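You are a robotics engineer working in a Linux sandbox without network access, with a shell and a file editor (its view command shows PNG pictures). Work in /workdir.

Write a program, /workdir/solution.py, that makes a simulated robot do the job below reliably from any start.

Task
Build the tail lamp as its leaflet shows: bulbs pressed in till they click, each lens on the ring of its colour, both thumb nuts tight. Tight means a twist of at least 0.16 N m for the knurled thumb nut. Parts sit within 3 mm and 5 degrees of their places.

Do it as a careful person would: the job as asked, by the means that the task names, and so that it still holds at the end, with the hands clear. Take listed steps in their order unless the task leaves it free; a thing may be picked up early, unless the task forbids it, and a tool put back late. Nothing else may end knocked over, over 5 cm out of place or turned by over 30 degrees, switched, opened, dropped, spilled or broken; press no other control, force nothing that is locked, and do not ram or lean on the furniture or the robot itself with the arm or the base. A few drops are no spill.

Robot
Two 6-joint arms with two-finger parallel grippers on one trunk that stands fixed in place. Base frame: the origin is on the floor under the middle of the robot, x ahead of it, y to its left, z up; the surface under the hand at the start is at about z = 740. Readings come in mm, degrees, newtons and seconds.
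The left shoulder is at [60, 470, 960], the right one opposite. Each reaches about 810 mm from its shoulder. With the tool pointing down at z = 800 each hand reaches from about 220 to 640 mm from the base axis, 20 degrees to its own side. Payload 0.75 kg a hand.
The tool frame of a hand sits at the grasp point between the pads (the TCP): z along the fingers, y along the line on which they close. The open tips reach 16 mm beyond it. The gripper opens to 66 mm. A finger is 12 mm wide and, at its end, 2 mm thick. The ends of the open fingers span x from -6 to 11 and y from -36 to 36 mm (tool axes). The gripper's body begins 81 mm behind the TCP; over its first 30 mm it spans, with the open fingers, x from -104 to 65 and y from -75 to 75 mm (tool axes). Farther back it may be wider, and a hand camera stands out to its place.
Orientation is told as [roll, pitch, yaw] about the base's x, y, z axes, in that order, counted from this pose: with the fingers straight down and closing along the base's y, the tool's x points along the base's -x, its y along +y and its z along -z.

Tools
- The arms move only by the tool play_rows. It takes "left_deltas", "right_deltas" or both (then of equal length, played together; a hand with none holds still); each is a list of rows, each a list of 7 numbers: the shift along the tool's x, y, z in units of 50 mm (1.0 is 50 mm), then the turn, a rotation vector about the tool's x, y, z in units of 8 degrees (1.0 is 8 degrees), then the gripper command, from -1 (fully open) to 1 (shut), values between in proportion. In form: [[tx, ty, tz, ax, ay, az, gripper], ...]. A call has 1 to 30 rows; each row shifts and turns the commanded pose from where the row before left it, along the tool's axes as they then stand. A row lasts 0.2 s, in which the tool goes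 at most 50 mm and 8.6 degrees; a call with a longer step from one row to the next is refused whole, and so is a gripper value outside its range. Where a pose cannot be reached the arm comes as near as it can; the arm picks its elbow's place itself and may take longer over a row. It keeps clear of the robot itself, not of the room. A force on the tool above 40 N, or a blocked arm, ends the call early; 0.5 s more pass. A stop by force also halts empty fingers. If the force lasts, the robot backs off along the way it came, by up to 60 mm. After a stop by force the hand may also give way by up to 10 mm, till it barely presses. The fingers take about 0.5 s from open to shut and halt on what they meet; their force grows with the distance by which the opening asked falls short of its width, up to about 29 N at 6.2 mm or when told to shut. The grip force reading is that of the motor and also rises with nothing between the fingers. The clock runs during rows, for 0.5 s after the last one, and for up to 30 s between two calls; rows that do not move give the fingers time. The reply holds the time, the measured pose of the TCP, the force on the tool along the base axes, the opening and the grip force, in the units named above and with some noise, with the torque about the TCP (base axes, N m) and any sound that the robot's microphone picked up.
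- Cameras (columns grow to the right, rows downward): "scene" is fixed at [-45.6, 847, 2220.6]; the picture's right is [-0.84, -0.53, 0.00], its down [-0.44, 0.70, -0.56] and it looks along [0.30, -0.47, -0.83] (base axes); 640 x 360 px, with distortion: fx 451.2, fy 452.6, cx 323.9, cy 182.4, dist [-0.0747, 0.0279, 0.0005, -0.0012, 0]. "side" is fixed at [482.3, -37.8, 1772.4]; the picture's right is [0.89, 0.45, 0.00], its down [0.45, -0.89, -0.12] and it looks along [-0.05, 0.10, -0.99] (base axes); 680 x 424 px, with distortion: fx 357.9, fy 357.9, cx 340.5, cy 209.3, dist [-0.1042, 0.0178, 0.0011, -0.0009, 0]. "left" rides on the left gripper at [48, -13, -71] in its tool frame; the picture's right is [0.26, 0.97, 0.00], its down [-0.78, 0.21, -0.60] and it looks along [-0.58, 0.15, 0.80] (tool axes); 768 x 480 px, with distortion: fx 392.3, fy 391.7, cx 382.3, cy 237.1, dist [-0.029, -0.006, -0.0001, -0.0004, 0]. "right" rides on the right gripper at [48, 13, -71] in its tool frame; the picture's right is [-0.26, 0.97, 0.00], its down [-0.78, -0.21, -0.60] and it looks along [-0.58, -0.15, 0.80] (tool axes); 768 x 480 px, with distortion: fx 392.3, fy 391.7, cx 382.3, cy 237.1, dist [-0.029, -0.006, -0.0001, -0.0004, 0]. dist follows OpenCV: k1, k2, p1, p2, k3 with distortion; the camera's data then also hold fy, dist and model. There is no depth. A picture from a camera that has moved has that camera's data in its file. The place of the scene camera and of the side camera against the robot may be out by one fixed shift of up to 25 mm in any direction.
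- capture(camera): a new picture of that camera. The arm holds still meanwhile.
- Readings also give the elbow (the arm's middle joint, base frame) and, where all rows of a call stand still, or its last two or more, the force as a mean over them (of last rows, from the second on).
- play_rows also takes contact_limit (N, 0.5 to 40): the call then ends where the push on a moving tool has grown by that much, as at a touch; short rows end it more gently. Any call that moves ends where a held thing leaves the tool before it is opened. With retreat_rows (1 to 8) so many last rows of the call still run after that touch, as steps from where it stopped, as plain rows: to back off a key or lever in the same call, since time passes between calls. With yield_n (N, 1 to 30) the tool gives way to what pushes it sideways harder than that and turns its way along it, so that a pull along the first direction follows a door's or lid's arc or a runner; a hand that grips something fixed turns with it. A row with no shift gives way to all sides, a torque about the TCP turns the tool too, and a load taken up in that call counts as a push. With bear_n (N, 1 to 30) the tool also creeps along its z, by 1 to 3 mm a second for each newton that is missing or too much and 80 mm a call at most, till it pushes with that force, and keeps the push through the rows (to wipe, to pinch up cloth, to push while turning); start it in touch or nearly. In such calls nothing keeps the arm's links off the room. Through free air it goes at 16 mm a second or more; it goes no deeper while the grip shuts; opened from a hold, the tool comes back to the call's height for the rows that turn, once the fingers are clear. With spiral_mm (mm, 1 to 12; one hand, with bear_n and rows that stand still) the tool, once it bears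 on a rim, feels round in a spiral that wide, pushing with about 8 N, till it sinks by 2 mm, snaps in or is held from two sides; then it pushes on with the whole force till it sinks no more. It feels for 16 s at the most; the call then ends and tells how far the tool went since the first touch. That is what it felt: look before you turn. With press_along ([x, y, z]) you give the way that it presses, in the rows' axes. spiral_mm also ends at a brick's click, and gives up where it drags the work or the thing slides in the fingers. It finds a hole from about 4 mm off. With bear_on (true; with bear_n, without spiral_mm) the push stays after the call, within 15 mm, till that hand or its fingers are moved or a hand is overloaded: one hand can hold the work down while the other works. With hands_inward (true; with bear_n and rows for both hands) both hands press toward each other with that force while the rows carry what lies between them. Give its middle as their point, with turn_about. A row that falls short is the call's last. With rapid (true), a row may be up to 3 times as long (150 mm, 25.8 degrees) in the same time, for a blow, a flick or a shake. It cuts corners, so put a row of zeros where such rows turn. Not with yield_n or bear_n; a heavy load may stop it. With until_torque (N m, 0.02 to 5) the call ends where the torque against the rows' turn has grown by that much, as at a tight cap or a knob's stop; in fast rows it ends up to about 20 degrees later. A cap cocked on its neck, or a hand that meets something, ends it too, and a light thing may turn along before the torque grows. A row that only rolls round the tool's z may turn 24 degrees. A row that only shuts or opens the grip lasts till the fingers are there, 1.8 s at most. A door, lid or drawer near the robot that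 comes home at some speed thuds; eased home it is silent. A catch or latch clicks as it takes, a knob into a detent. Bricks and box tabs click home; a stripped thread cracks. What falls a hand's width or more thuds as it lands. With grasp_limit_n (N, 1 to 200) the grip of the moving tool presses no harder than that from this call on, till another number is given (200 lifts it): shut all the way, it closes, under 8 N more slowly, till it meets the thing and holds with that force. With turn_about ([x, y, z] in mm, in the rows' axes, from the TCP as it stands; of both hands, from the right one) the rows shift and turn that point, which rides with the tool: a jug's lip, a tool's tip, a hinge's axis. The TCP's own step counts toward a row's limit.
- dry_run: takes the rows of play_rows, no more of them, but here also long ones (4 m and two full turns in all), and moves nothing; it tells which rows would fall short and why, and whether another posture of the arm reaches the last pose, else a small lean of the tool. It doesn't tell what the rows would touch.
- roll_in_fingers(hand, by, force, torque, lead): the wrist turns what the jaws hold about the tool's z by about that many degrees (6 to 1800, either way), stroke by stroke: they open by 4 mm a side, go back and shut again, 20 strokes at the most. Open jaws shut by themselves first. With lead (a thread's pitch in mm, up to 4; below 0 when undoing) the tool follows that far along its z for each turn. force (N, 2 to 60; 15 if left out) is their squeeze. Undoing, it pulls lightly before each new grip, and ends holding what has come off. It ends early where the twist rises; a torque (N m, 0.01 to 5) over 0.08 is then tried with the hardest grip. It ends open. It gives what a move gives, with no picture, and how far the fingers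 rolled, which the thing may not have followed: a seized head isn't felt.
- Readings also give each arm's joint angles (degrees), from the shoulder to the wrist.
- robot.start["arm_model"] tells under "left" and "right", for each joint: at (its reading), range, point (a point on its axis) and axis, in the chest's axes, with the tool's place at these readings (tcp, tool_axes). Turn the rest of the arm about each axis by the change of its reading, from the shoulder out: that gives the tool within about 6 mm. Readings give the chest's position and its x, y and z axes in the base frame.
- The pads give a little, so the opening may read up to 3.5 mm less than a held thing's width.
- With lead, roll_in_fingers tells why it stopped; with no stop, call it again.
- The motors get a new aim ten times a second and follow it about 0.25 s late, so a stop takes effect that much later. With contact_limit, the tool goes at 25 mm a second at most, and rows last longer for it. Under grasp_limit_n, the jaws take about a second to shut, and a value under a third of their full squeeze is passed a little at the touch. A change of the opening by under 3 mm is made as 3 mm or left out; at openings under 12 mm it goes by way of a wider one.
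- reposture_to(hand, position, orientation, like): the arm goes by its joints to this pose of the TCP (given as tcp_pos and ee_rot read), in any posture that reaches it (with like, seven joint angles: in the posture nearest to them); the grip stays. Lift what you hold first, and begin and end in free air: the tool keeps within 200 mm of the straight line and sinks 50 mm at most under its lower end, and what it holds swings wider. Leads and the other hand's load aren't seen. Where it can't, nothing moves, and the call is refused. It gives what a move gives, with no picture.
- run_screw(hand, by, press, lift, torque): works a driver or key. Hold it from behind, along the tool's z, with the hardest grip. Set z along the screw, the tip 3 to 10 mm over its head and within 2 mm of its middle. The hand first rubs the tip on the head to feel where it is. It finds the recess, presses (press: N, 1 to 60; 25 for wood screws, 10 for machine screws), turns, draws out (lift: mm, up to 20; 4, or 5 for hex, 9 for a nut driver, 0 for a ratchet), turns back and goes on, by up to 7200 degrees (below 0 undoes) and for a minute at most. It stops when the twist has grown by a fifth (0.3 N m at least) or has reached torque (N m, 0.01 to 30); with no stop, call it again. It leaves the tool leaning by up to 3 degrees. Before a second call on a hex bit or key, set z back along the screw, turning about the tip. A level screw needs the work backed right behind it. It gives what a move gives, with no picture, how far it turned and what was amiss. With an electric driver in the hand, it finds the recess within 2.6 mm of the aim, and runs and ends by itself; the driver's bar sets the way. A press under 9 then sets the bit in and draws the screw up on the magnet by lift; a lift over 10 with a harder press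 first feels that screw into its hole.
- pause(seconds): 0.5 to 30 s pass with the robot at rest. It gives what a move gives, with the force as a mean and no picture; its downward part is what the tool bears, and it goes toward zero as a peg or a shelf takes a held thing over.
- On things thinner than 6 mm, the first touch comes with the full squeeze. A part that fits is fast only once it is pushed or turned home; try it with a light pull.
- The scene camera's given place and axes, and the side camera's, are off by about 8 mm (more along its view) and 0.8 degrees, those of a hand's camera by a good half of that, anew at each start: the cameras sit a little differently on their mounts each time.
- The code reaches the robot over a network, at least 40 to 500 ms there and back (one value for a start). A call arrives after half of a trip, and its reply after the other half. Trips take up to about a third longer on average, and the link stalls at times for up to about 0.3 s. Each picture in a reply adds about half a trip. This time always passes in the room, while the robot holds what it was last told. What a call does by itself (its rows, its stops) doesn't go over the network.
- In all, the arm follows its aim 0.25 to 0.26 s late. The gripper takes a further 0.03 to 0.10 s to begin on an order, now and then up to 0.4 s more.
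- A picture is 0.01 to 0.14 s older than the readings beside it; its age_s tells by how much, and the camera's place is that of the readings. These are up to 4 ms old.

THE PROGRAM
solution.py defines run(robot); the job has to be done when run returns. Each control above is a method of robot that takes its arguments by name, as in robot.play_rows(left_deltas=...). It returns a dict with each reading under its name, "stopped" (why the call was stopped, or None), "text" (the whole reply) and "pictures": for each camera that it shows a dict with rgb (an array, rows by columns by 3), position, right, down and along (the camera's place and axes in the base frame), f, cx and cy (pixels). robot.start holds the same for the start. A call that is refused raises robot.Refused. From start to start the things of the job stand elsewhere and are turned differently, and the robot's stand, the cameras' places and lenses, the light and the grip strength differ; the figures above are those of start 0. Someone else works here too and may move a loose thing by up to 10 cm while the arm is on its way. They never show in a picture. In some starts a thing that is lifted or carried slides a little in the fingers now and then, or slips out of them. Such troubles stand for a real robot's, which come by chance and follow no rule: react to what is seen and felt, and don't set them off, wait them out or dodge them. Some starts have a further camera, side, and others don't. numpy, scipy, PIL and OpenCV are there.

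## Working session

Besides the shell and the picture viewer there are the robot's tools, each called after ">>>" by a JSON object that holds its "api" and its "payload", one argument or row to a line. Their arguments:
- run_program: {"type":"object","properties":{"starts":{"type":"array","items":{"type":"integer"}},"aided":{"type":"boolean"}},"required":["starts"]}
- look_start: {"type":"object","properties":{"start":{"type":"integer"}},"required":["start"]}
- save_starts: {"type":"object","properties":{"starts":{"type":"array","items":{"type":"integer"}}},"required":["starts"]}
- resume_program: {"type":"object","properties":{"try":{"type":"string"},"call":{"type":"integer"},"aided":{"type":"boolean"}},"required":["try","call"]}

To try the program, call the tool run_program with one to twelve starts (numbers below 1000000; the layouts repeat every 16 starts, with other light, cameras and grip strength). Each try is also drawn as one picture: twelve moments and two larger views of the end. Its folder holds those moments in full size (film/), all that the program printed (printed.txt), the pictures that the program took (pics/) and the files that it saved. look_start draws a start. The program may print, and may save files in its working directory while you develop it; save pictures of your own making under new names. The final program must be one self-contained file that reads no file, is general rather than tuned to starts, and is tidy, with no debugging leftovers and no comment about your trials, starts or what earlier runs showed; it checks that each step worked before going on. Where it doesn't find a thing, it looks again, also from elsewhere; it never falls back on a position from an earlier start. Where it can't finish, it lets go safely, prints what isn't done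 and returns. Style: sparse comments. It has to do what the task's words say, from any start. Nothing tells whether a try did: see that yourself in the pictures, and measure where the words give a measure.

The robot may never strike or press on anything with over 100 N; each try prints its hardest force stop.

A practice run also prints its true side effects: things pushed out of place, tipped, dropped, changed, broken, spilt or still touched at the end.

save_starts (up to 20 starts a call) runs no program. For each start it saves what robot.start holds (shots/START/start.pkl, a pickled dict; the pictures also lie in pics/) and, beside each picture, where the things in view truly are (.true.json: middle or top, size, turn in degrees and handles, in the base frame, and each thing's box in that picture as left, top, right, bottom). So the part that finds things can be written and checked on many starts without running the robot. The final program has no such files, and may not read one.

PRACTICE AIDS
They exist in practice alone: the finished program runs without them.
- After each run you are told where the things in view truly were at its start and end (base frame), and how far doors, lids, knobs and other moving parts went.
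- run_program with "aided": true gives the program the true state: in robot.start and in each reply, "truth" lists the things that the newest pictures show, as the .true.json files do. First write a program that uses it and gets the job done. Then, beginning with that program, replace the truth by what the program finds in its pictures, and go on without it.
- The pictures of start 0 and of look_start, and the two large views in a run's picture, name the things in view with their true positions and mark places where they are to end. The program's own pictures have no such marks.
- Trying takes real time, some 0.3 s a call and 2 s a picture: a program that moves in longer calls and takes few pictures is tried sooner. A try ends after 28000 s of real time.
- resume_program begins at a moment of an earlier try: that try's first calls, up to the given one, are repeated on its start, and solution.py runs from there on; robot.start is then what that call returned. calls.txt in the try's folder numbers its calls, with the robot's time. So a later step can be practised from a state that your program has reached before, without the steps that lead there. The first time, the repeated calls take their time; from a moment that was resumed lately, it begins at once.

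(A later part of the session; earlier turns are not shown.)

```bash
cd /workdir && wc -l dev/src/*.py && cat dev/src/80_job.py
```

```text
  119 dev/src/10_geometry.py
  226 dev/src/20_arm.py
  101 dev/src/30_view.py
   60 dev/src/40_housing.py
  190 dev/src/50_shapes.py
  151 dev/src/55_parts.py
  282 dev/src/60_bench.py
  162 dev/src/70_skills.py
  296 dev/src/75_worker.py
  266 dev/src/80_job.py
 1853 total
NUT_START, NUT_REACH = 33, 578
TRIES = 5


class Job(Worker):
    """The steps of the leaflet."""

    def survey(self):
        self.park(self.right)
        for arm in self.arms:
            arm.bias = np.zeros_like(arm.bias)
            self.calibrate(arm, arm is self.right)
            if arm is self.left:
                self.find_bezel(arm)
            for _ in self.sweep(arm, self.side_of(arm)):
                pass
            self.park(arm)

    def choose(self, kind, plan, colour=None):
        """A part of that kind with a plan for it; one that lies badly is first moved on the bench."""
        if not self.known(kind, colour):
            self.search(kind, colour)
        parts = self.known(kind, colour)
        if not parts:
            raise Trouble(f"no {kind} was found")
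        plans = [(*plan(part), part) for part in parts]
        print("   plans", [(round(float(p[0]), 1), round(float(p[-1].score), 2)) for p in plans])  #D
        quality, *chosen = best((p[0] - 20 * max(0.7 - p[-1].score, 0), *p[1:]) for p in plans)
        if quality < 0:
            relay, *move = best((*self.plan_relay(part, plan), part) for part in parts)
            print("   relay", relay, [getattr(m, "side", None) or m[:3, 3] for m in move[:-1] if m is not None])  #D
            if relay > max(quality + 1, -3):
                arm, grasp, target, part = move
                self.take(arm, part, grasp, WIDTHS[kind])
                self.put_down(arm, target)
                quality, *chosen = *plan(part), part
        if quality < -3:
            raise Trouble(f"no {kind} can be reached")
        return chosen

    def offset(self, view, shape, seat, spread):
        """How far a fitted part lies from its seat, or None if the view does not show it there."""
        T = self.housing @ seat
        others = [other.posts(self.housing @ place) for other, place in self.lamp.members if place[2, 3] + 2 * other.middle[2] > 60]
        share, found = refit(view, shape, T, T, spread, (2, 1.2, 0.8), 0.6, np.vstack([NO_POSTS, *others]))
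        print("   seated", round(share, 2), untwist(inverse(T) @ found))  #D
        return untwist(inverse(T) @ found) if share > 0.5 else None

    def check_seated(self, arm, part, seat):
        """Adds a part that was let go to the lamp, if it shows on its seat; else it counts as loose again."""
        self.lamp.members.append((part.shape, seat))
        views = itertools.islice(self.viewpoints(arm, apply(self.housing, seat[:3, 3]), 220, 100, (40, 0)), 2)
        for tool in itertools.chain([None], views):
            view = arm.look() if tool is None else self.look_from(arm, tool)
            self.locate_lamp(view)
            offset = self.offset(view, part.shape, seat, [2, 2, 2, 1, 1, 0.01])
            if offset is not None and length(offset[:3]) < 3 and length(offset[3:]) < (2 if part.kind == "bezel" else 5):
                return
        self.lamp.members.pop()
        if offset is not None and part.kind != "bulb":
            part.pose = self.housing @ shifted(seat, seat[:3, :3] @ offset[:3])
            self.parts.append(part)
        raise Trouble(f"the {part} is not on its seat")

    def fit_round(self, kind, y, colour=None):
        place = np.array([0, y, SEATS[kind]], float)
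        arm, grasp, target, part = self.choose(
            kind, lambda part: self.plan_move(part, apply(self.housing, place), self.arms), colour)
        print("  ", arm.side, "lean", round(angle(grasp[:3, 2], -Z)), "yaw", round(heading(-target[:3, 0])))  #D
        self.take(arm, part, grasp, WIDTHS[kind])
        seat = self.insert(arm, target, place)
        self.let_go(arm)
        self.check_seated(arm, part, seat)

    def fit_reflector(self, y):
        self.fit_round("reflector", y)

    def fit_lens(self, y):
        self.fit_round("lens", y, self.ring_colours()[y])

    def fit_bulb(self, y):
        place = np.array([0, y, SEATS["bulb"]], float)
        giver, grasp, target, bulb = self.choose("bulb", lambda bulb: self.plan_bulb(bulb, self.housing @ pose(place)))
        arm = self.other(giver)
        self.take(giver, bulb, grasp, WEDGE_WIDTH)
        self.pass_over(giver, inverse(target) @ self.housing @ pose(place))
        for _ in range(3):
            seat = self.insert(arm, target, place)
            if self.click_in(arm):
                self.let_go(arm)
                self.lamp.members.append((bulb.shape, seat))
                return
            arm.move(shifted(arm.tool, 45 * Z), speed=10)
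        raise Trouble("the bulb did not click")

    def fit_bezel(self):
        if not self.known("bezel"):
            self.park(self.right)
            self.find_bezel(self.left)
        bezel = self.known("bezel")[0]
        yaw = heading((inverse(self.housing) @ bezel.pose)[:3, 0])
        seat = flat_pose(SEATS["bezel"] * Z, 180 * round(yaw / 180))
        quality, arm, grasp, target = self.plan_bezel(bezel, self.housing @ seat)
        print("   plan", quality, arm.side, angle(grasp[:3, 2], -Z))  #D
        target = inverse(self.housing) @ target
        self.take(arm, bezel, grasp, WIDTHS["bezel"])
        self.bare &= gap(table_grid(self.frame, CELL), bezel.posts[:3]) > 0
        self.hoist_bezel(arm, target)
        self.join(self.other(arm), arm)
        self.lower_bezel()
        for hand in self.arms:
            hand.load = None
            hand.set_opening(40)
        for hand in self.arms:
            self.let_go(hand)
        self.check_seated(self.other(arm), bezel, seat)

    def stud(self, y):
        return apply(self.housing, [0, y, 0])

    def straddle(self, arm):
        """Sets the open fingers on both sides of the bezel's tab."""
        arm.opening = 46
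        self.travel(arm, self.drawn_in(arm, backed(self.tab_grasp(arm), 90)))
        if not self.locate_lamp(arm.look()):
            raise Trouble("the housing was not seen")
        arm.move(backed(self.tab_grasp(arm), 30))
        self.reach(arm, self.tab_grasp(arm), "bezel")

    def bring_in_reach(self, y):
        """Draws the lamp a little nearer if an upright hand cannot reach that stud; returns the arm for it."""
        arm = self.nearest(self.stud(y))
        toward = (arm.shoulder - self.stud(y)) * [1, 1, 0]
        if length(toward) > NUT_REACH + 6:
            x, along, _ = unit(toward) @ self.housing[:3, :3]
            shift = np.array([2.5 * x, along, 0]) * (length(toward) - NUT_REACH) / (2.5 * x * x + along * along)
            for share in np.linspace(1, 0, 21):
                goal = self.housing @ flat_pose(share * shift * [0.5, 1, 0], -np.degrees(share * shift[0] / (2 * y)))
                if length(goal[:3, 3] - self.frame[:3, 3]) < 40:
                    break
            self.park(self.other(arm))
            self.straddle(arm)
            self.squeeze(arm, WIDTHS["bezel"], "bezel")
            arm.move(goal @ inverse(self.housing) @ arm.tool, speed=4, learn=False)
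            self.housing = goal
            self.let_go(arm)
            self.find_lamp(arm)
        return arm

    def stroke(self, arm, end, step, torque):
        """Grips the nut, turns it to that roll and opens; tells whether the twist reached the torque."""
        self.squeeze(arm, WIDTHS["nut"], "nut")
        reached = arm.roll_to(end, step, until_torque=torque)
        print("   stroke", reached, torque, round(arm.roll), arm.width, arm.torque[2], round(apply(arm.tool, 16 * Z)[2] - TABLE, 1))  #D
        arm.set_opening(31)
        return reached

    def start_nut(self, y):
        arm, place = self.bring_in_reach(y), np.array([0, y, NUT_START], float)
        _, grasp, target, nut = self.choose("nut", lambda nut: self.plan_move(nut, apply(self.housing, place), [arm], [0]))
        self.take(arm, nut, grasp, WIDTHS["nut"])
        seat = self.insert(arm, target, place)
        arm.load = None
        self.stroke(arm, 150, 15, 0.15)
        arm.roll_to(-120)
        self.stroke(arm, 30, 15, 0.15)
        self.let_go(arm)
        self.check_seated(arm, nut, shifted(seat, -Z))

    def nut_grasp(self, arm, y, offset):
        """The upright pose at the nut on that stud, with the nut that far toward the pads' middle."""
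        base = self.stud(y) + (SEATS["nut"] + 0.5) * Z
        return upright_grasp("nut", base, self.facing(arm, base), 0) @ pose((1 - offset) * X)

    def tighten_nut(self, y):
        arm = self.nearest(self.stud(y))
        helper, arm.opening = self.other(arm), 36
        self.travel(arm, self.drawn_in(arm, backed(self.nut_grasp(arm, y, 0), 70)))
        self.straddle(helper)
        helper.set_opening(32)
        self.locate_lamp(arm.look())
        arm.move(backed(self.nut_grasp(arm, y, 0), 22))
        self.locate_lamp(arm.look())
        self.reach(arm, self.nut_grasp(arm, y, 0), "nut")
        for _ in range(13):
            if self.stroke(arm, 135, 20, 0.1):
                break
            arm.roll_to(-135)
            sunk = TABLE + SEATS["nut"] + 3.5 - apply(arm.tool, 16 * Z)[2]
            if abs(sunk) > 1.5:
                arm.move(shifted(arm.tool, sunk * Z), speed=4)
        else:
            raise Trouble("the nut does not run down")
        seat = pose([0, y, SEATS["nut"]])
        self.lamp.members[-1] = (SHAPES["nut"], seat)

        def heave(torque):
            arm.roll_to(0)
            T = self.housing @ seat
            share, found = refit(arm.look(), SHAPES["nut"], T, T, [3, 3, 0.3, 0.1, 0.1, 0.01], (2, 1.2, 0.8, 0.5), 0.75)
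            print("   nut", round(share, 2), (found - T)[:3, 3])  #D
            if share > 0.55:
                self.housing = shifted(self.housing, (found - T)[:3, 3] * [1, 1, 0])
            self.reach(arm, self.nut_grasp(arm, y, 2.5), "nut")
            return self.stroke(arm, arm.roll + 22, 3, torque)
        if not any(heave(0.2) for _ in range(5)):
            raise Trouble("the nut is not tight")
        if not all([heave(0.3), heave(0.3)]):
            heave(0.3)
        self.let_go(arm)
        self.let_go(helper)
        self.park(helper)
        view = arm.look()
        self.locate_lamp(view)
        offset = self.offset(view, SHAPES["nut"], seat, [0.3, 0.3, 3, 0.1, 0.1, 0.01])
        if offset is None or offset[2] > 2.5:
            raise Trouble("the nut is not down")

    def free_hands(self):
        """Backs both hands off and sets down what they hold."""
        for arm in sorted(self.arms, key=lambda arm: arm.load is not None):
            arm.play(arm.still())
            if arm.load and arm.width > 2:
                arm.move(shifted(arm.tool, max(TABLE + 84 - arm.carried[2, 3], 0) * Z), speed=12)
                self.set_aside(arm)
            elif self.air(arm, arm.tool) < 15 or arm.load:
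                self.lost_at = arm.tool[:3, 3] * [1, 1, 0] + TABLE * Z if arm.load else self.lost_at
                self.let_go(arm)
            self.park(arm)

    def attempt(self, step, *arguments):
        for tries in range(TRIES):
            try:
                if tries:
                    self.free_hands()
                    if step != self.survey:
                        self.find_lamp(self.nearest(self.housing[:3, 3]))
                return step(*arguments)
            except (Trouble, self.robot.Refused) as trouble:
                print("!! trouble:", trouble)  #D
                reason = trouble
        raise Trouble(reason)

    def steps(self):
        yield "finding the parts", self.survey
        for name, step in (("reflector", self.fit_reflector), ("bulb", self.fit_bulb), ("lens", self.fit_lens)):
            for y, side in zip(SOCKETS[::-1], ("left", "middle", "right")):
                yield f"{side} {name}", step, y
        yield "bezel", self.fit_bezel
        for y, side in ((STUD, "left"), (-STUD, "right")):
            yield f"starting the {side} nut", self.start_nut, y
            yield f"tightening the {side} nut", self.tighten_nut, y


def run(robot):
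    job = Job(robot)
    steps = list(job.steps())
    try:
        while steps:
            job.attempt(*steps[0][1:])
            steps.pop(0)
    except Trouble as trouble:
        print(f"Stopped: {trouble}. Not done: {', '.join(step[0] for step in steps)}.")
    for _ in range(3):
        with contextlib.suppress(Trouble, robot.Refused):
            return job.free_hands()
```

```bash
cd /workdir && cat dev/src/75_worker.py
```

```text
ENTRY = {"reflector": 12, "bulb": 10, "lens": 20, "nut": 1}


class Worker(Planner):
    """Taking, carrying and setting down."""

    def spot_again(self, view, part):
        """Corrects a part's pose from a close view; returns how it moved."""
        if part.kind == "bezel":
            share, found = refit(view, part.shape, part.pose, part.pose, [4, 4, 0.7, 0.1, 0.1, 1.5], (2.5, 1.6, 1.2, 0.8), 0.8,
                                 self.lamp.posts(self.housing))
            seen = Part("bezel", found, share)
        else:
            hue = hues(view, self.frame)
            seen = judge(view, hue, part.kind, part.pose)
            if seen.edges < 0.75:
                second = judge(view, hue, part.kind, shifted(part.pose, slide(view, part.shape, part.pose, 12)))
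                seen = max(seen, second, key=lambda option: option.edges)
        print("   spot", part, seen.colour, round(seen.score, 2), round(seen.edges, 2), seen.spot - part.spot)  #D
        if seen.edges < 0.55:
            self.parts.remove(part)
            raise Trouble(f"the {part} is not where it was")
        shift, part.pose = seen.pose @ inverse(part.pose), seen.pose
        return shift

    def reach(self, arm, grasp, what):
        """Lowers the open fingers round something."""
        arm.move(grasp, speed=12)
        arm.settle(grasp, [PAD, 0, 10], side=1.0, up=1.0, turn=2.5)
        print("   grasp error", arm.error(grasp, [PAD, 0, 10]), arm.force)  #D
        if length(arm.error(grasp, [PAD, 0, 10])[:3]) > 3.5:
            raise Trouble(f"the fingers did not get round the {what}")

    def take(self, arm, part, grasp, width):
        self.park(self.other(arm))
        arm.opening, self.lost_at = wider(width), part.spot
        self.travel(arm, self.drawn_in(arm, backed(grasp, (TABLE + 92 - grasp[2, 3]) / -grasp[2, 2])))
        grasp = self.spot_again(arm.look(), part) @ grasp
        arm.move(backed(grasp, 22 + 1.2 * part.shape.middle[2] * (part.kind != "bulb")))
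        grasp = self.spot_again(arm.look(), part) @ grasp
        self.reach(arm, grasp, part)
        self.close_on(arm, part, width)
        self.parts.remove(part)
        arm.move(shifted(grasp, (55 if part.pose[2, 3] > TABLE + 12 else 25) * Z),
                 self.raised(arm, grasp, TABLE + 84 - part.pose[2, 3]), speed=20)

    def raised(self, arm, tool, height):
        """A higher pose clear of the leaflets. The bezel swings about its free end, which may still be down."""
        high = shifted(tool, height * Z)
        shift = (self.drawn_in(arm, high) - high)[:3, 3]
        if arm.load.kind != "bezel":
            return shifted(high, shift)
        lever = (high[:3, 3] - apply(high @ arm.held, 4 * Z)) * [2, 2, 0]
        return shifted(turned(high, np.degrees(np.cross(lever, shift)) / (lever @ lever), high[:3, 3]), shift)

    def squeeze(self, arm, width, what):
        arm.set_opening(0)
        print("   width", arm.width, arm.force)  #D
        if not -4 < arm.width - width < 2:
            arm.set_opening(wider(width))
            raise Trouble(f"the {what} was not gripped")

    def close_on(self, arm, part, width):
        held = inverse(arm.tool) @ part.pose
        self.squeeze(arm, width, part)
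        if width == WEDGE_WIDTH or part.kind == "bezel":
            held = turned(held, np.degrees(np.cross(held[:3, 0], Y)) * np.sign(held[1, 0]), np.array([PAD, 0, 10]))
        arm.load, arm.held = part, shifted(held, -apply(held, part.shape.middle)[1] * Y)

    def look_at_load(self, arm):
        """Measures how the load sits in the fingers; returns the view with the load hidden."""
        view, part = arm.look(), arm.load
        share, found = refit(view, ClearBulb if part.kind == "bulb" else part.shape, view.tool @ arm.held,
                             view.tool @ pose([PAD, 0, 5]), [2, 0.6, 2, 0.7, 4, 0.7], (1.2, 0.8, 0.5, 0.5), 0.86,
                             self.lamp.posts(self.housing) if part.kind == "bezel" else NO_POSTS)
        print("   in hand", round(share, 2), untwist(inverse(arm.held) @ inverse(view.tool) @ found))  #D
        if share < 0.5:
            raise Trouble(f"the {part} does not sit well in the fingers")
        arm.held = inverse(view.tool) @ found
        view.clear &= 1 - cv2.dilate(part.shape.mask(view, found), np.ones((9, 9), np.uint8))
        return view

    def locate_lamp(self, view, guess=None):
        """Corrects the housing's pose from a view, if that shows it well."""
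        guess = self.housing if guess is None else guess
        share, found = refit(view, self.lamp, guess, guess, [4, 4, 0.7, 0.1, 0.1, 1.5], (2.5, 1.6, 1.2, 0.8, 0.6), 0.68)
        print("   lamp", round(share, 2), untwist(inverse(self.housing) @ found))  #D
        if share > 0.55:
            self.housing = flat_pose([*found[:2, 3], TABLE], heading(found[:3, 0]))
        return share > 0.55

    def find_lamp(self, arm):
        """Looks for the housing from higher up, also where it may have been moved to."""
        for yaw, distance in ((35, 320), (60, 350), (10, 300)):
            for tool in itertools.islice(self.viewpoints(arm, apply(self.housing, Z * PLATE), distance, 100, [yaw]), 1):
                view = self.look_from(arm, tool)
                guess = search_outline(view, self.frame, stadium(114.8, 40.9, 0), lambda x, y: np.hypot(x, y) < 130)
                if self.locate_lamp(view, guess) or self.locate_lamp(view):
                    return
        raise Trouble("the housing was not found")

    def pass_over(self, giver, held):
        """Hands a bulb that is held by its wedge to the other hand, which takes it by the dome."""
        taker, bulb = self.other(giver), giver.load
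        place, held = self.meeting(giver, held)
        self.travel(giver, place @ inverse(giver.held))
        if giver.held[0, 2] > 0:
            self.look_at_load(giver)
        taker.opening, seen = 36, giver.carried
        self.travel(taker, backed(seen @ inverse(held), 110))
        for distance in (45, 18):
            taker.move(backed(seen @ inverse(held), distance), speed=15)
            share, found = refit(taker.look(), ClearBulb, seen, seen @ pose(21 * Z), [2, 2, 2, 2, 1, 1], (1.5, 1, 0.7, 0.5), 0.8)
            print("   seen", round(share, 2), untwist(inverse(seen) @ found))  #D
            if share > 0.6:
                seen = found
        if share <= 0.6:
            raise Trouble("the bulb was not seen in the other hand")
        taker.move(seen @ inverse(held), speed=10)
        taker.settle(seen @ inverse(held), [PAD, 0, 5], side=0.9, up=1.0)
        self.close_on(taker, Part("bulb", seen, 1), WIDTHS["bulb"])
        taker.load.pose, giver.load = pose(bulb.spot), None
        giver.set_opening(26)
        giver.move(backed(giver.tool, 70))
        self.park(giver)

    def lower(self, arm, goal):
        """Feels its way down with the load; returns the height that is left."""
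        point = arm.held[:3, 3]
        height, before = -arm.error(goal, point)[2], np.inf
        while before - height > 1.8 and height > -1.5:
            arm.move(shifted(goal, max(height - 5, -3.5) * Z), speed=4, learn=False)
            before, height = height, -arm.error(goal, point)[2]
            print("   down", -arm.error(goal, point), arm.force)  #D
        return height

    def insert(self, arm, target, place):
        """Brings the load down to a place on the housing; returns its seat, turned as the load is."""
        kind, entry = arm.load.kind, ENTRY[arm.load.kind]
        yaw = heading((inverse(self.housing) @ target @ arm.held)[:3, 0])
        seat = aim = flat_pose(place, 180 * round(yaw / 180) if kind == "bulb" else yaw)

        def goal(height):
            if kind == "nut":
                return pose(apply(self.housing, aim[:3, 3] + height * Z) - target[:3, :3] @ arm.held[:3, 3], target[:3, :3])
            return shifted(self.housing @ aim, height * Z) @ inverse(arm.held)
        overview = arm.viewpoint(apply(self.housing, place), 230, target[:3, :3], (382, 60))
        self.travel(arm, self.drawn_in(arm, overview))
        if not self.locate_lamp(self.look_at_load(arm)):
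            raise Trouble("the housing was not seen")
        arm.move(goal(70 - 15 * (kind == "nut")))
        for attempt in range(7):
            arm.move(goal(entry + 11), speed=15)
            self.locate_lamp(self.look_at_load(arm))
            if attempt > 1:
                aim = shifted(seat, 1.2 * rot(144 * attempt * Z)[0])
            for height in (entry + 6, entry + 3):
                arm.move(goal(height), speed=4)
            arm.settle(goal(entry + 3), arm.held[:3, 3], side=0.6)
            print("   entry", arm.error(goal(entry + 3), arm.held[:3, 3]), arm.force)  #D
            if kind == "nut":
                arm.move(goal(-2), speed=3, learn=False)
                return seat
            if self.lower(arm, goal(0)) < (6.5 if kind == "bulb" else 5):
                return seat
        raise Trouble(f"the {arm.load} did not go in")

    def watch_bezel(self, helper, arm):
        """Measures with the other hand's camera how the bezel hangs from its tab, about which it may tilt."""
        view, pivot, options = helper.look(), arm.tool @ pose([PAD, 0, 7]), []
        for tilt in sorted(range(-30, 50, 2), key=abs):
            guess = turned(arm.carried, tilt * pivot[:3, 1], pivot[:3, 3])
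            options.append(fit_shape(view, SHAPES["bezel"], guess, pivot, [3, 3, 3, 1, 3, 1], (4, 2.5, 1.6, 1.2, 0.8))[::-1])
            if options[-1][0] > 0.8:
                break
        share, found = best(options)
        print("   watch", round(share, 2), len(options), untwist(inverse(pivot) @ found @ inverse(arm.carried) @ pivot), apply(found, [STUD * Y, -STUD * Y])[:, 2] - TABLE)  #D
        if share < 0.65:
            raise Trouble("the bezel was not seen in the other hand")
        arm.held = inverse(arm.tool) @ found

    def hoist_bezel(self, arm, target):
        """Lifts the bezel until its free end is above the lenses too, and brings it over the lamp."""
        helper = self.other(arm)
        helper.opening = 56
        if not self.locate_lamp(self.look_from(helper, self.drawn_in(helper, backed(self.tab_grasp(helper), 110)))):
            raise Trouble("the housing was not seen")
        helper.move(self.drawn_in(helper, backed(shifted(self.tab_grasp(helper), 70 * Z), 130)))
        for _ in range(5):
            self.watch_bezel(helper, arm)
            lack = TABLE + 98 - apply(arm.carried, [STUD * Y, -STUD * Y])[:, 2].min()
            if lack < 8:
                target = self.housing @ target
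                return arm.move(shifted(target, (arm.tool - target)[2, 3] * Z), speed=10)
            arm.move(self.raised(arm, arm.tool, min(lack + 4, 90)), speed=12)
        raise Trouble("the bezel hangs too low")

    def join(self, helper, arm):
        """The second hand takes the bezel's free tab and lifts it level."""
        lean, helper.opening = self.tab_lean(helper), 44
        for distance in (60, 22):
            self.watch_bezel(helper, arm)
            helper.move(backed(tab_hold(arm.carried, helper, lean, 3), distance), speed=15)
        self.watch_bezel(helper, arm)
        self.reach(helper, tab_hold(arm.carried, helper, lean, 3), "bezel")
        self.squeeze(helper, WIDTHS["bezel"], "bezel")
        pivot, bezel = apply(arm.tool, [PAD, 0, 7]), arm.carried
        slope = np.degrees(np.arcsin(np.cross(bezel[:3, 2], Z) @ arm.tool[:3, 1])) * arm.tool[:3, 1]
        print("   slope", slope)  #D
        helper.move(*[tab_hold(turned(bezel, share * slope, pivot), helper, lean, 3) for share in (0.33, 0.67, 1)], speed=8)
        level = turned(bezel, slope, pivot)
        for hand in self.arms:
            hand.load, hand.held = arm.load, inverse(hand.tool) @ level
            self.look_at_load(hand)

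    def lower_bezel(self):
        """Both hands take the bezel down over the lenses, each with its tab's hole over its stud."""
        holes = [max(apply(arm.held, [STUD * Y, -STUD * Y]), key=lambda hole: -length(hole)) for arm in self.arms]
        axes = [hand_axes(heading(arm.mirror * self.housing[:3, 1]), angle(arm.tool[:3, 2], -Z)) for arm in self.arms]
        tips = [np.min((finger_points(29, FINGER[:1])[0] - hole) @ R[2]) for hole, R in zip(holes, axes)]
        floors = np.maximum(PLATE + 0.5 - np.array(tips), SEATS["bezel"])
        shifts = np.zeros((2, 3))
        print("   holes", holes, floors)  #D

        def goals(heights):
            return [pose(apply(self.housing, [0, -arm.mirror * STUD, height] + shift) - R @ hole, R)
                    for arm, hole, R, height, shift in zip(self.arms, holes, axes, np.broadcast_to(heights, 2), shifts)]

        def go(heights, speed, settle=False):
            self.move_both(goals(heights), speed)
            for arm, goal, hole in zip(self.arms, goals(heights), holes) if settle else ():
                arm.settle(goal, hole, side=0.8, up=2.5, turn=2, tries=3)
            print("   both", heights, *[arm.error(goal, hole)[:3] for arm, goal, hole in zip(self.arms, goals(heights), holes)], self.left.force, self.right.force)  #D
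            return np.array([apply(arm.tool, hole)[2] - TABLE for arm, hole in zip(self.arms, holes)])
        go(78, 10)
        go(68, 4, True)
        for height in (58, 48, 42):
            if go(height, 4).max() > height + 6:
                raise Trouble("the bezel does not go over the lenses")
        for attempt in range(1, 9):
            go(38, 3, True)
            stuck = go(27, 3) > 31.5
            if not stuck.any():
                go(floors, 3)
                return
            go(40, 3)
            shifts[stuck] = 1.6 * rot(135 * attempt * Z)[0]
        raise Trouble("the bezel does not go over the studs")

    def click_in(self, arm):
        """Presses ever harder on the bulb until it clicks."""
        start, point = arm.tool, arm.held[:3, 3]
        arm.heard = ""
        for force in range(6, 31, 3):
            arm.bear(shifted(start, (arm.tool - start)[2, 3] * Z), point, force)
            print("   press", force, -arm.error(start, point), arm.force)  #D
            if "snap" in arm.heard or "click" in arm.heard:
                break
        arm.bear(arm.tool, point, 1)
        return "snap" in arm.heard or "click" in arm.heard

    def let_go(self, arm):
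        arm.load = None
        arm.set_opening(min(arm.width + 11, FULL_OPENING))
        clear = backed(arm.tool, 40)
        arm.move(clear, self.drawn_in(arm, shifted(clear, max(TABLE + 100 - clear[2, 3], 0) * Z)), speed=18)

    def put_down(self, arm, target):
        """Sets the load on the bench."""
        part = arm.load
        self.travel(arm, self.drawn_in(arm, shifted(target, 84 * Z)))
        with contextlib.suppress(Trouble):
            self.look_at_load(arm)
        T = target @ arm.held
        if part.kind == "bulb":
            goal = shifted(target, (TABLE - apply(T, part.shape.corners)[:, 2].min()) * Z)
            part.pose = flat_pose([*apply(T, part.shape.middle)[:2], TABLE], heading(T[:3, 2])) @ LYING
        else:
            part.pose = flat_pose([*T[:2, 3], part.pose[2, 3] if part.kind == "bezel" else TABLE], heading(T[:3, 0]))
            goal = part.pose @ inverse(arm.held)
        arm.move(shifted(goal, 25 * Z), shifted(goal, 6 * Z), speed=15)
        self.lower(arm, goal)
        self.parts.append(part)
        self.let_go(arm)

    def set_aside(self, arm):
        """Puts the load back where it lay, or on another free place."""
        part = arm.load
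        home = part.pose @ inverse(arm.held)
        if part.kind != "bezel":
            spots = itertools.islice(self.free_spots(part, [arm.shoulder]), 4)
            home = best(self.best_setting(arm, part, [carried_over(home, part.spot, spot, turn) for turn in range(0, 360, 20)])
                        for spot in spots)[1]
        self.put_down(arm, home)
```

```bash
cd /workdir && cat dev/src/10_geometry.py dev/src/20_arm.py dev/src/30_view.py
```

```text
"""Builds the tail lamp: reflectors, bulbs, lenses, bezel, thumb nuts. Units are mm, degrees and newtons."""
import contextlib
import itertools

import cv2
import numpy as np

X, Y, Z = np.eye(3)
DOWN = np.diag([-1.0, 1.0, -1.0])


class Trouble(Exception):
    """A step did not work."""


def unit(v):
    v = np.asarray(v, float)
    return v / (np.linalg.norm(v, axis=-1, keepdims=True) + 1e-12)


def length(v):
    return np.linalg.norm(v, axis=-1)


def wrap(a, period=360.0):
    return (a + period / 2) % period - period / 2


def heading(v):
    return np.degrees(np.arctan2(v[1], v[0]))


def angle(u, v):
    return np.degrees(np.arccos(np.clip(unit(u) @ unit(v), -1, 1)))


def rot(v):
    return cv2.Rodrigues(np.radians(np.asarray(v, float)))[0]


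def rotvec(R):
    s = np.array([R[2, 1] - R[1, 2], R[0, 2] - R[2, 0], R[1, 0] - R[0, 1]]) / 2
    c = (np.trace(R) - 1) / 2
    if c < -0.9:
        return np.degrees(cv2.Rodrigues(R)[0].ravel())
    return np.degrees(unit(s) * np.arctan2(length(s), c))


def pose(p=(0, 0, 0), R=np.eye(3)):
    T = np.eye(4)
    T[:3, :3], T[:3, 3] = R, p
    return T


def flat_pose(p, yaw=0.0):
    return pose(p, rot(Z * yaw))


def inverse(T):
    return pose(-T[:3, :3].T @ T[:3, 3], T[:3, :3].T)


def apply(T, P):
    return np.asarray(P, float) @ T[:3, :3].T + T[:3, 3]


def twist(x):
    return pose(x[:3], rot(x[3:6]))


def untwist(T):
    return np.r_[T[:3, 3], rotvec(T[:3, :3])]


def shifted(T, d):
    return pose(T[:3, 3] + d, T[:3, :3])


def turned(T, v, about):
    R = rot(v)
    return pose(about + R @ (T[:3, 3] - about), R @ T[:3, :3])


def between(A, B, s):
    w = rotvec(A[:3, :3].T @ B[:3, :3])
    return pose(A[:3, 3] + s * (B[:3, 3] - A[:3, 3]), A[:3, :3] @ rot(w * s))


def hand_axes(yaw, lean=0.0):
    """Fingers down and closing across the heading yaw; a positive lean lowers the camera's side."""
    return rot(Z * yaw) @ rot(-Y * lean) @ DOWN


def outside(sideways, above):
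    """Distance from an upright prism, given the distances from its side and from its top."""
    return np.where((sideways > 0) & (above > 0), np.hypot(sideways, above), np.maximum(sideways, above))


def best(options):
    """Of tuples that begin with a quality, the best."""
    return max(options, key=lambda option: option[0], default=(-99.0, None))


def jacobian(f, x, r):
    return np.stack([(f(x + 0.01 * e) - r) / 0.01 for e in np.eye(len(x))], 1)


def solve(f, x, spread, soft=None, rounds=3):
    """Gauss-Newton with a prior of that spread around zero; returns the solution and its information."""
    x, stiffness = np.array(x, float), 1 / np.square(spread)
    for _ in range(rounds):
        r = f(x)
        J = jacobian(f, x, r)
        w = np.ones(len(r)) if soft is None else 1 / (1 + (r / soft) ** 2)
        H = J.T @ (J * w[:, None]) + np.diag(stiffness)
        x -= np.linalg.solve(H, J.T @ (w * r) + stiffness * x)
    return x, H


UPPER_ARM, FOREARM, HAND, KINK = 305.9, 300.0, 199.75, 11.25
FULL_OPENING = 66.0
STIFFNESS = np.array([3.0, 4.4, 4.0, 1.05, 1.6, 0.5])
BULK = np.array([[0, 87, -88, 2], [0, -87, -88, 2], [49, 0, -89, 14], [-92, 0, -112, 26], [0, 33, 0, 9], [0, -33, 0, 9]])


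class Arm:
    """One arm. Poses are true ones: the readings, corrected by the calibration in bias."""

    def __init__(self, robot, side):
        self.robot, self.side = robot, side
        self.mirror = -1 if side == "left" else 1
        start = robot.start
        self.shoulder = np.add(start["arm_model"][side]["point"][1], np.round(start["chest position"]))
        self.bias, self.trim = np.zeros(18), np.zeros((2, 6))
        self.opening = FULL_OPENING
        self.load, self.held = None, None
        self.heard = ""
        self.read(start)
        self.mount = inverse(self.reading) @ camera_pose(start["pictures"][side])
        self.resync()

    def links(self, q):
        m = self.mirror
        R = rot(Z * m * q[0])
        elbow = self.shoulder + UPPER_ARM * (R @ rot(Y * (q[1] + KINK)))[:, 2]
        R = R @ rot(Y * (q[1] + q[2]))
        wrist = elbow + FOREARM * R[:, 2]
        R = R @ rot(Z * m * q[3]) @ rot(Y * q[4]) @ rot(Z * m * q[5])
        return elbow, wrist, pose(wrist + HAND * R[:, 2], R)

    def forward(self, q):
        return self.links(q)[2]

    def joints(self, T):
        """Joint angles for a pose, elbow up; a pose out of reach gives the stretched arm."""
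        m = self.mirror
        w = T[:3, 3] - HAND * T[:3, 2] - self.shoulder
        d = np.clip(length(w), 50, UPPER_ARM + FOREARM - 0.01)
        lift = np.degrees(np.arccos((UPPER_ARM ** 2 + d * d - FOREARM ** 2) / (2 * UPPER_ARM * d)))
        bend = np.degrees(np.arccos((d * d - UPPER_ARM ** 2 - FOREARM ** 2) / (2 * UPPER_ARM * FOREARM)))
        slope = angle(w, Z) - lift
        E = (rot(Z * heading(w)) @ rot(Y * (slope + bend))).T @ T[:3, :3]
        return np.array([m * heading(w), slope - KINK, bend + KINK, m * heading(E[:, 2]), angle(E[:, 2], Z),
                         m * heading([-E[2, 0], E[2, 1]])])

    def stand(self, bias):
        return pose(self.shoulder) @ twist(bias[12:]) @ pose(-self.shoulder)

    def corrected(self, reading, bias=None):
        bias = self.bias if bias is None else bias
        q = self.joints(reading)
        return self.stand(bias) @ self.forward(q + bias[:6]) @ inverse(self.forward(q)) @ reading

    def motors(self, T):
        return self.joints(inverse(self.stand(self.bias)) @ T) - self.bias[:6]

    def camera(self, bias=None):
        return self.mount @ twist((self.bias if bias is None else bias)[6:12])

    @property
    def tool(self):
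        return self.corrected(self.reading)

    @property
    def carried(self):
        return self.tool @ self.held

    def ease(self, T):
        """Degrees by which a pose stays inside the well-behaved range of the joints and off the robot's body."""
        q = self.motors(T)
        x, _, z = apply(self.forward(q), BULK[:, :3]).T
        return min(100 - abs(q[0]), 67 - q[1], q[2] - 27, 156 - q[2], 110 - abs(q[3]), q[4] - 16, 120 - q[4],
                   168 - abs(q[5]), np.min(outside(x - 171, z - 841) - BULK[:, 3]) - 8)

    def read(self, reply):
        roll, pitch, yaw = reply[self.side + "_ee_rot"]
        self.reading = pose(reply[self.side + "_tcp_pos"], rot(Z * yaw) @ rot(Y * pitch) @ rot(X * roll) @ DOWN)
        self.force = np.array(reply.get(self.side + "_mean force", reply[self.side + "_force"]))
        self.torque = np.array(reply[self.side + "_ft_torque"])
        self.width = reply[self.side + "_width"]
        self.stopped = reply.get("stopped")
        self.heard += reply.get("text", "")

    def dead_band(self):
        """How far each joint's aim has to run ahead before it moves down or up."""
        load = length((self.reading[:3, 3] - HAND * self.reading[:3, 2] - self.shoulder)[:2]) / 550
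        middle, half = np.array([[0, 0.6 - 1.6 * load, 0.2, 0, -0.15, 0], [0.1, 0.5 + 0.33 * load, 0.4, 0.11, 0.16, 0.1]])
        return self.trim + [middle - half, middle + half]

    def resync(self):
        self.aim = self.forward(self.joints(self.reading) + self.dead_band().mean(0))

    def rows(self, aims):
        rows = []
        for goal in aims:
            step = untwist(inverse(self.aim) @ goal)
            n = int(max(length(step[:3]) / 48, length(step[3:]) / 8.3)) + 1
            for aim in [between(self.aim, goal, (i + 1) / n) for i in range(n)]:
                step = untwist(inverse(self.aim) @ aim)
                rows.append([*(step[:3] / 50).tolist(), *(step[3:] / 8).tolist(), self.grip])
                self.aim = aim
        return rows

    @property
    def grip(self):
        return float(np.clip(1 - 2 * self.opening / FULL_OPENING, -1, 1))

    def still(self, n=1):
        return [[0.0] * 6 + [self.grip]] * n

    def play(self, rows, **options):
        for i in range(0, len(rows), 30):
            self.read(self.robot.play_rows(**{self.side + "_deltas": rows[i:i + 30]}, **options))
            if self.stopped:
                self.resync()
                raise Trouble(f"the {self.side} arm was stopped: {self.stopped}")

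    def set_opening(self, opening, **options):
        self.opening = opening
        self.play(self.still(3), **options)

    def way(self, start, goal, speed, by_joints=False):
        """Joint angles row by row, along a straight line or straight in the joints."""
        step = untwist(inverse(start) @ goal)
        first, last = self.motors(start), self.motors(goal)
        n = int(max(length(step[:3]), 4.5 * length(step[3:]), 3.5 * np.abs(last - first).max()) / speed) + 1
        shares = np.arange(1, n + 1) / n
        if n > 3:
            shares = 0.6 * shares + 0.4 * shares ** 2 * (3 - 2 * shares)
        return [first + s * (last - first) if by_joints else self.motors(between(start, goal, s)) for s in shares]

    def course(self, goals, speed, by_joints=False):
        """Rows through the goals, with each joint's aim ahead of it by its dead band; also each joint's last step."""
        before = q = self.joints(self.reading)
        low, high = self.dead_band()
        aims, lead = [], np.clip(self.joints(self.aim) - q, low, high)
        for start, goal in zip([self.tool, *goals], goals):
            for motors in self.way(start, goal, speed, by_joints):
                lead = np.where(motors - q > 0.08, high, np.where(motors - q < -0.08, low, lead))
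                before, q = np.where(np.abs(motors - q) > 0.08, q, before), motors
                aims.append(self.forward(q + lead))
        return self.rows(aims) + self.still(), q - before

    def move(self, *goals, speed=30.0, by_joints=False, learn=True):
        rows, moved = self.course(goals, speed, by_joints)
        self.play(rows)
        if length(self.tool[:3, 3] - goals[-1][:3, 3]) > 25:
            self.resync()
            raise Trouble(f"the {self.side} arm did not get there")
        if learn:
            self.learn_band(moved)

    def learn_band(self, moved):
        slack, band = self.joints(self.aim) - self.joints(self.reading), self.dead_band()
        up, down = moved > 0.08, moved < -0.08
        surprise = np.clip(slack - np.where(up, band[1], np.where(down, band[0], np.clip(slack, *band))), -0.6, 0.6)
        self.trim = np.clip(self.trim + surprise * np.where([up, down], 0.3, 0.5), -3, 3)

    def error(self, goal, point):
        tool = self.tool
        return np.r_[apply(goal, point) - apply(tool, point), rotvec(goal[:3, :3] @ tool[:3, :3].T)]

    def effects(self, point):
        """Shift of a point on the tool, and the tool's turn, for one degree of each joint."""
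        q = self.joints(self.reading) + self.bias[:6]
        here = self.forward(q)

        def change(dq):
            T = self.forward(q + dq)
            return np.r_[apply(T, point) - apply(here, point), rotvec(T[:3, :3] @ here[:3, :3].T)]
        return jacobian(change, np.zeros(6), np.zeros(6))

    def settle(self, goal, point, side=0.5, up=1.5, turn=1.5, tries=8):
        """Brings a point that rides with the tool to its place, leaving small errors to the lightest joints."""
        scale = np.array([side, side, up, turn, turn, turn])
        for _ in range(tries):
            e = self.error(goal, point) / scale
            if max(length(e[:2]), abs(e[2]), length(e[3:])) < 1 or length(self.force) > 12:
                break
            q, J = self.joints(self.reading), self.effects(point) / scale[:, None]
            spread = np.array([0.3, 0.3, 0.6, 1.5, 1.5, 1.5]) * max(1.0, length(e[:3] * scale[:3]) / 2)
            dq = solve(lambda dq: J @ dq - e, np.zeros(6), spread, rounds=1)[0]
            idle = np.abs(dq) < [0.06, 0.15, 0.12, 0.06, 0.06, 0.1]
            dq = solve(lambda dq: J @ dq - e, np.zeros(6), np.where(idle, 1e-3, spread), rounds=1)[0]
            low, high = self.dead_band()
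            lead = np.where(idle, (low + high) / 2, np.where(dq > 0, high, low))
            self.play(self.rows([self.forward(q + dq + lead)]) + self.still())
            self.learn_band(dq)

    def bear(self, goal, point, force):
        """Stays at the goal and pushes straight down through a point on the tool."""
        J = self.effects(point)
        give = np.degrees(-force * J[2] / 1000) / STIFFNESS
        low, high = self.dead_band()
        lead = np.where(give > 0.1, high, np.where(give < -0.1, low, (low + high) / 2))
        aim = self.forward(self.motors(goal) + give + lead)
        self.play(self.rows([between(self.aim, aim, 0.5), aim]) + self.still(2))

    @property
    def roll(self):
        return self.mirror * self.joints(self.aim)[5]

    def roll_to(self, roll, step=22, **options):
        """Turns the last joint alone; tells whether the twist stopped it."""
        by = roll - self.roll
        n = int(abs(by) / step) + 1
        self.aim = self.aim @ pose(R=rot(Z * by))
        try:
            self.play([[0.0] * 5 + [float(by / n / 8), self.grip]] * n + self.still(), **options)
        except Trouble:
            if "torque" not in self.stopped:
                raise
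        return bool(self.stopped)

    def look(self):
        picture = self.robot.capture(camera=self.side)["pictures"][self.side]
        self.reading = camera_pose(picture) @ inverse(self.mount)
        return View(picture, self)

    def viewpoint(self, target, distance, axes, pixel=(382, 110)):
        """The tool pose that shows the target at about that pixel."""
        ray = unit([(pixel[0] - 382) / 392, (pixel[1] - 237) / 392, 1])
        return pose(target - axes @ apply(self.camera(), ray * distance), axes)


def camera_pose(picture):
    u, _, vt = np.linalg.svd(np.stack([picture["right"], picture["down"], picture["along"]], 1))
    return pose(picture["position"], u @ vt)


def sample(image, uv):
    uv = np.asarray(uv, np.float32)
    return cv2.remap(image, uv[..., 0], uv[..., 1], cv2.INTER_LINEAR, borderMode=cv2.BORDER_REPLICATE)


def finger_points(opening, sections):
    """Corners of both fingers' cross-sections in the tool frame."""
    return np.array([[[x, side * (opening / 2 + y), z] for z, xs, ys in sections for x in xs for y in ys]
                     for side in (-1, 1)])


FINGER = [(16, (-2.5, 9.5), (0, 2)), (3, (-5, 12), (0, 7)), (-12, (-8.5, 15.5), (0.5, 13)),
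          (-37, (-14, 21), (2.5, 24)), (-42, (-18, 28), (3, 31)), (-62, (-20, 34), (4, 33))]


class View:
    """A hand camera's picture with its true pose."""

    def __init__(self, picture, arm):
        self.rgb = cv2.GaussianBlur(np.asarray(picture["rgb"], np.float32), (0, 0), 0.7)
        self.tones = 16 * np.sqrt(self.rgb) @ np.float32([[0.3, 1, 0.5], [0.3, 0, -1], [0.3, -1, 0.5]])
        self.focal = np.array([picture["f"], picture.get("fy", picture["f"])])
        self.middle = np.array([picture["cx"], picture["cy"]])
        self.dist = np.array(picture.get("dist", np.zeros(5)), float)
        self.size = np.array(self.rgb.shape[1::-1])
        self.arm, self.reading, self.width = arm, arm.reading, arm.width
        self.update()

    def update(self):
        self.tool = self.arm.corrected(self.reading)
        self.pose = self.tool @ self.arm.camera()
        self.clear = np.ones(self.rgb.shape[:2], np.uint8)
        for sections in zip(FINGER, FINGER[1:]):
            for corners in finger_points(self.width, sections):
                uv = np.clip(self.project(apply(self.tool, corners)), -4000, 4000).astype(np.int32)
                cv2.fillConvexPoly(self.clear, cv2.convexHull(uv), 0)
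        self.clear = cv2.erode(self.clear, np.ones((13, 13), np.uint8), borderValue=0)

    @property
    def eye(self):
        return self.pose[:3, 3]

    def scale(self, point):
        return self.focal[0] / length(point - self.eye)

    def project(self, P):
        c = (np.asarray(P, float) - self.eye) @ self.pose[:3, :3]
        x, y = c[..., 0] / np.maximum(c[..., 2], 1), c[..., 1] / np.maximum(c[..., 2], 1)
        k1, k2, p1, p2, k3 = self.dist
        r = np.minimum(x * x + y * y, 2.0)
        g = 1 + r * (k1 + r * (k2 + r * k3))
        bent = [x * g + 2 * p1 * x * y + p2 * (r + 2 * x * x), y * g + p1 * (r + 2 * y * y) + 2 * p2 * x * y]
        return np.stack(bent, -1) * self.focal + self.middle

    def rays(self, uv):
        K = np.array([[self.focal[0], 0, self.middle[0]], [0, self.focal[1], self.middle[1]], [0, 0, 1]])
        flat = cv2.undistortPoints(np.array(uv, float).reshape(-1, 1, 2), K, self.dist).reshape(-1, 2)
        return unit(np.c_[flat, np.ones(len(flat))]) @ self.pose[:3, :3].T

    def sees(self, uv):
        uv = np.clip(uv, 0, self.size - 1).astype(int)
        return self.clear[uv[..., 1], uv[..., 0]] > 0

    def outline(self, points, along, out):
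        """Pixels of edge points and their outward normals in the picture."""
        uv = self.project(points)
        t = self.project(points + 0.1 * along) - uv
        n = unit(np.c_[t[:, 1], -t[:, 0]])
        return uv, n * np.sign(np.sum(n * (self.project(points + 0.1 * out) - uv), 1))[:, None]


def find_edges(image, uv, normals, reach, contrast):
    """Along each normal, the nearby place where the image falls most steeply."""
    t = np.arange(-reach - 1.5, reach + 1.6, 0.5)
    profile = sample(image, uv[:, None] + normals[:, None] * t[None, :, None])
    fall, t = profile[:, :-2] - profile[:, 2:], t[1:-1]
    if fall.ndim == 3:
        fall = length(fall)
    peaks = (fall[:, 1:-1] >= fall[:, :-2]) & (fall[:, 1:-1] >= fall[:, 2:])
    k = 1 + np.argmax(peaks * (fall * np.exp(-0.5 * (t / reach) ** 2))[:, 1:-1], 1)
    a, b, c = (fall[np.arange(len(k)), k + i] for i in (-1, 0, 1))
    offset = t[k] + 0.25 * np.clip((a - c) / np.minimum(a - 2 * b + c, -1e-6), -2, 2)
    return uv + normals * offset[:, None], (b > contrast) & (b >= a) & (b >= c)


def circle(centre, radius, n=48, inward=False):
    """Points, tangents and outward directions of a level circle."""
    a = np.arange(n) * 2 * np.pi / n
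    out = np.c_[np.cos(a), np.sin(a), 0 * a]
    return np.stack([centre + radius * out, np.cross(Z, out), -out if inward else out], 1)


def moved_edges(T, edges):
    return apply(T, edges[:, 0]), edges[:, 1] @ T[:3, :3].T, edges[:, 2] @ T[:3, :3].T
```

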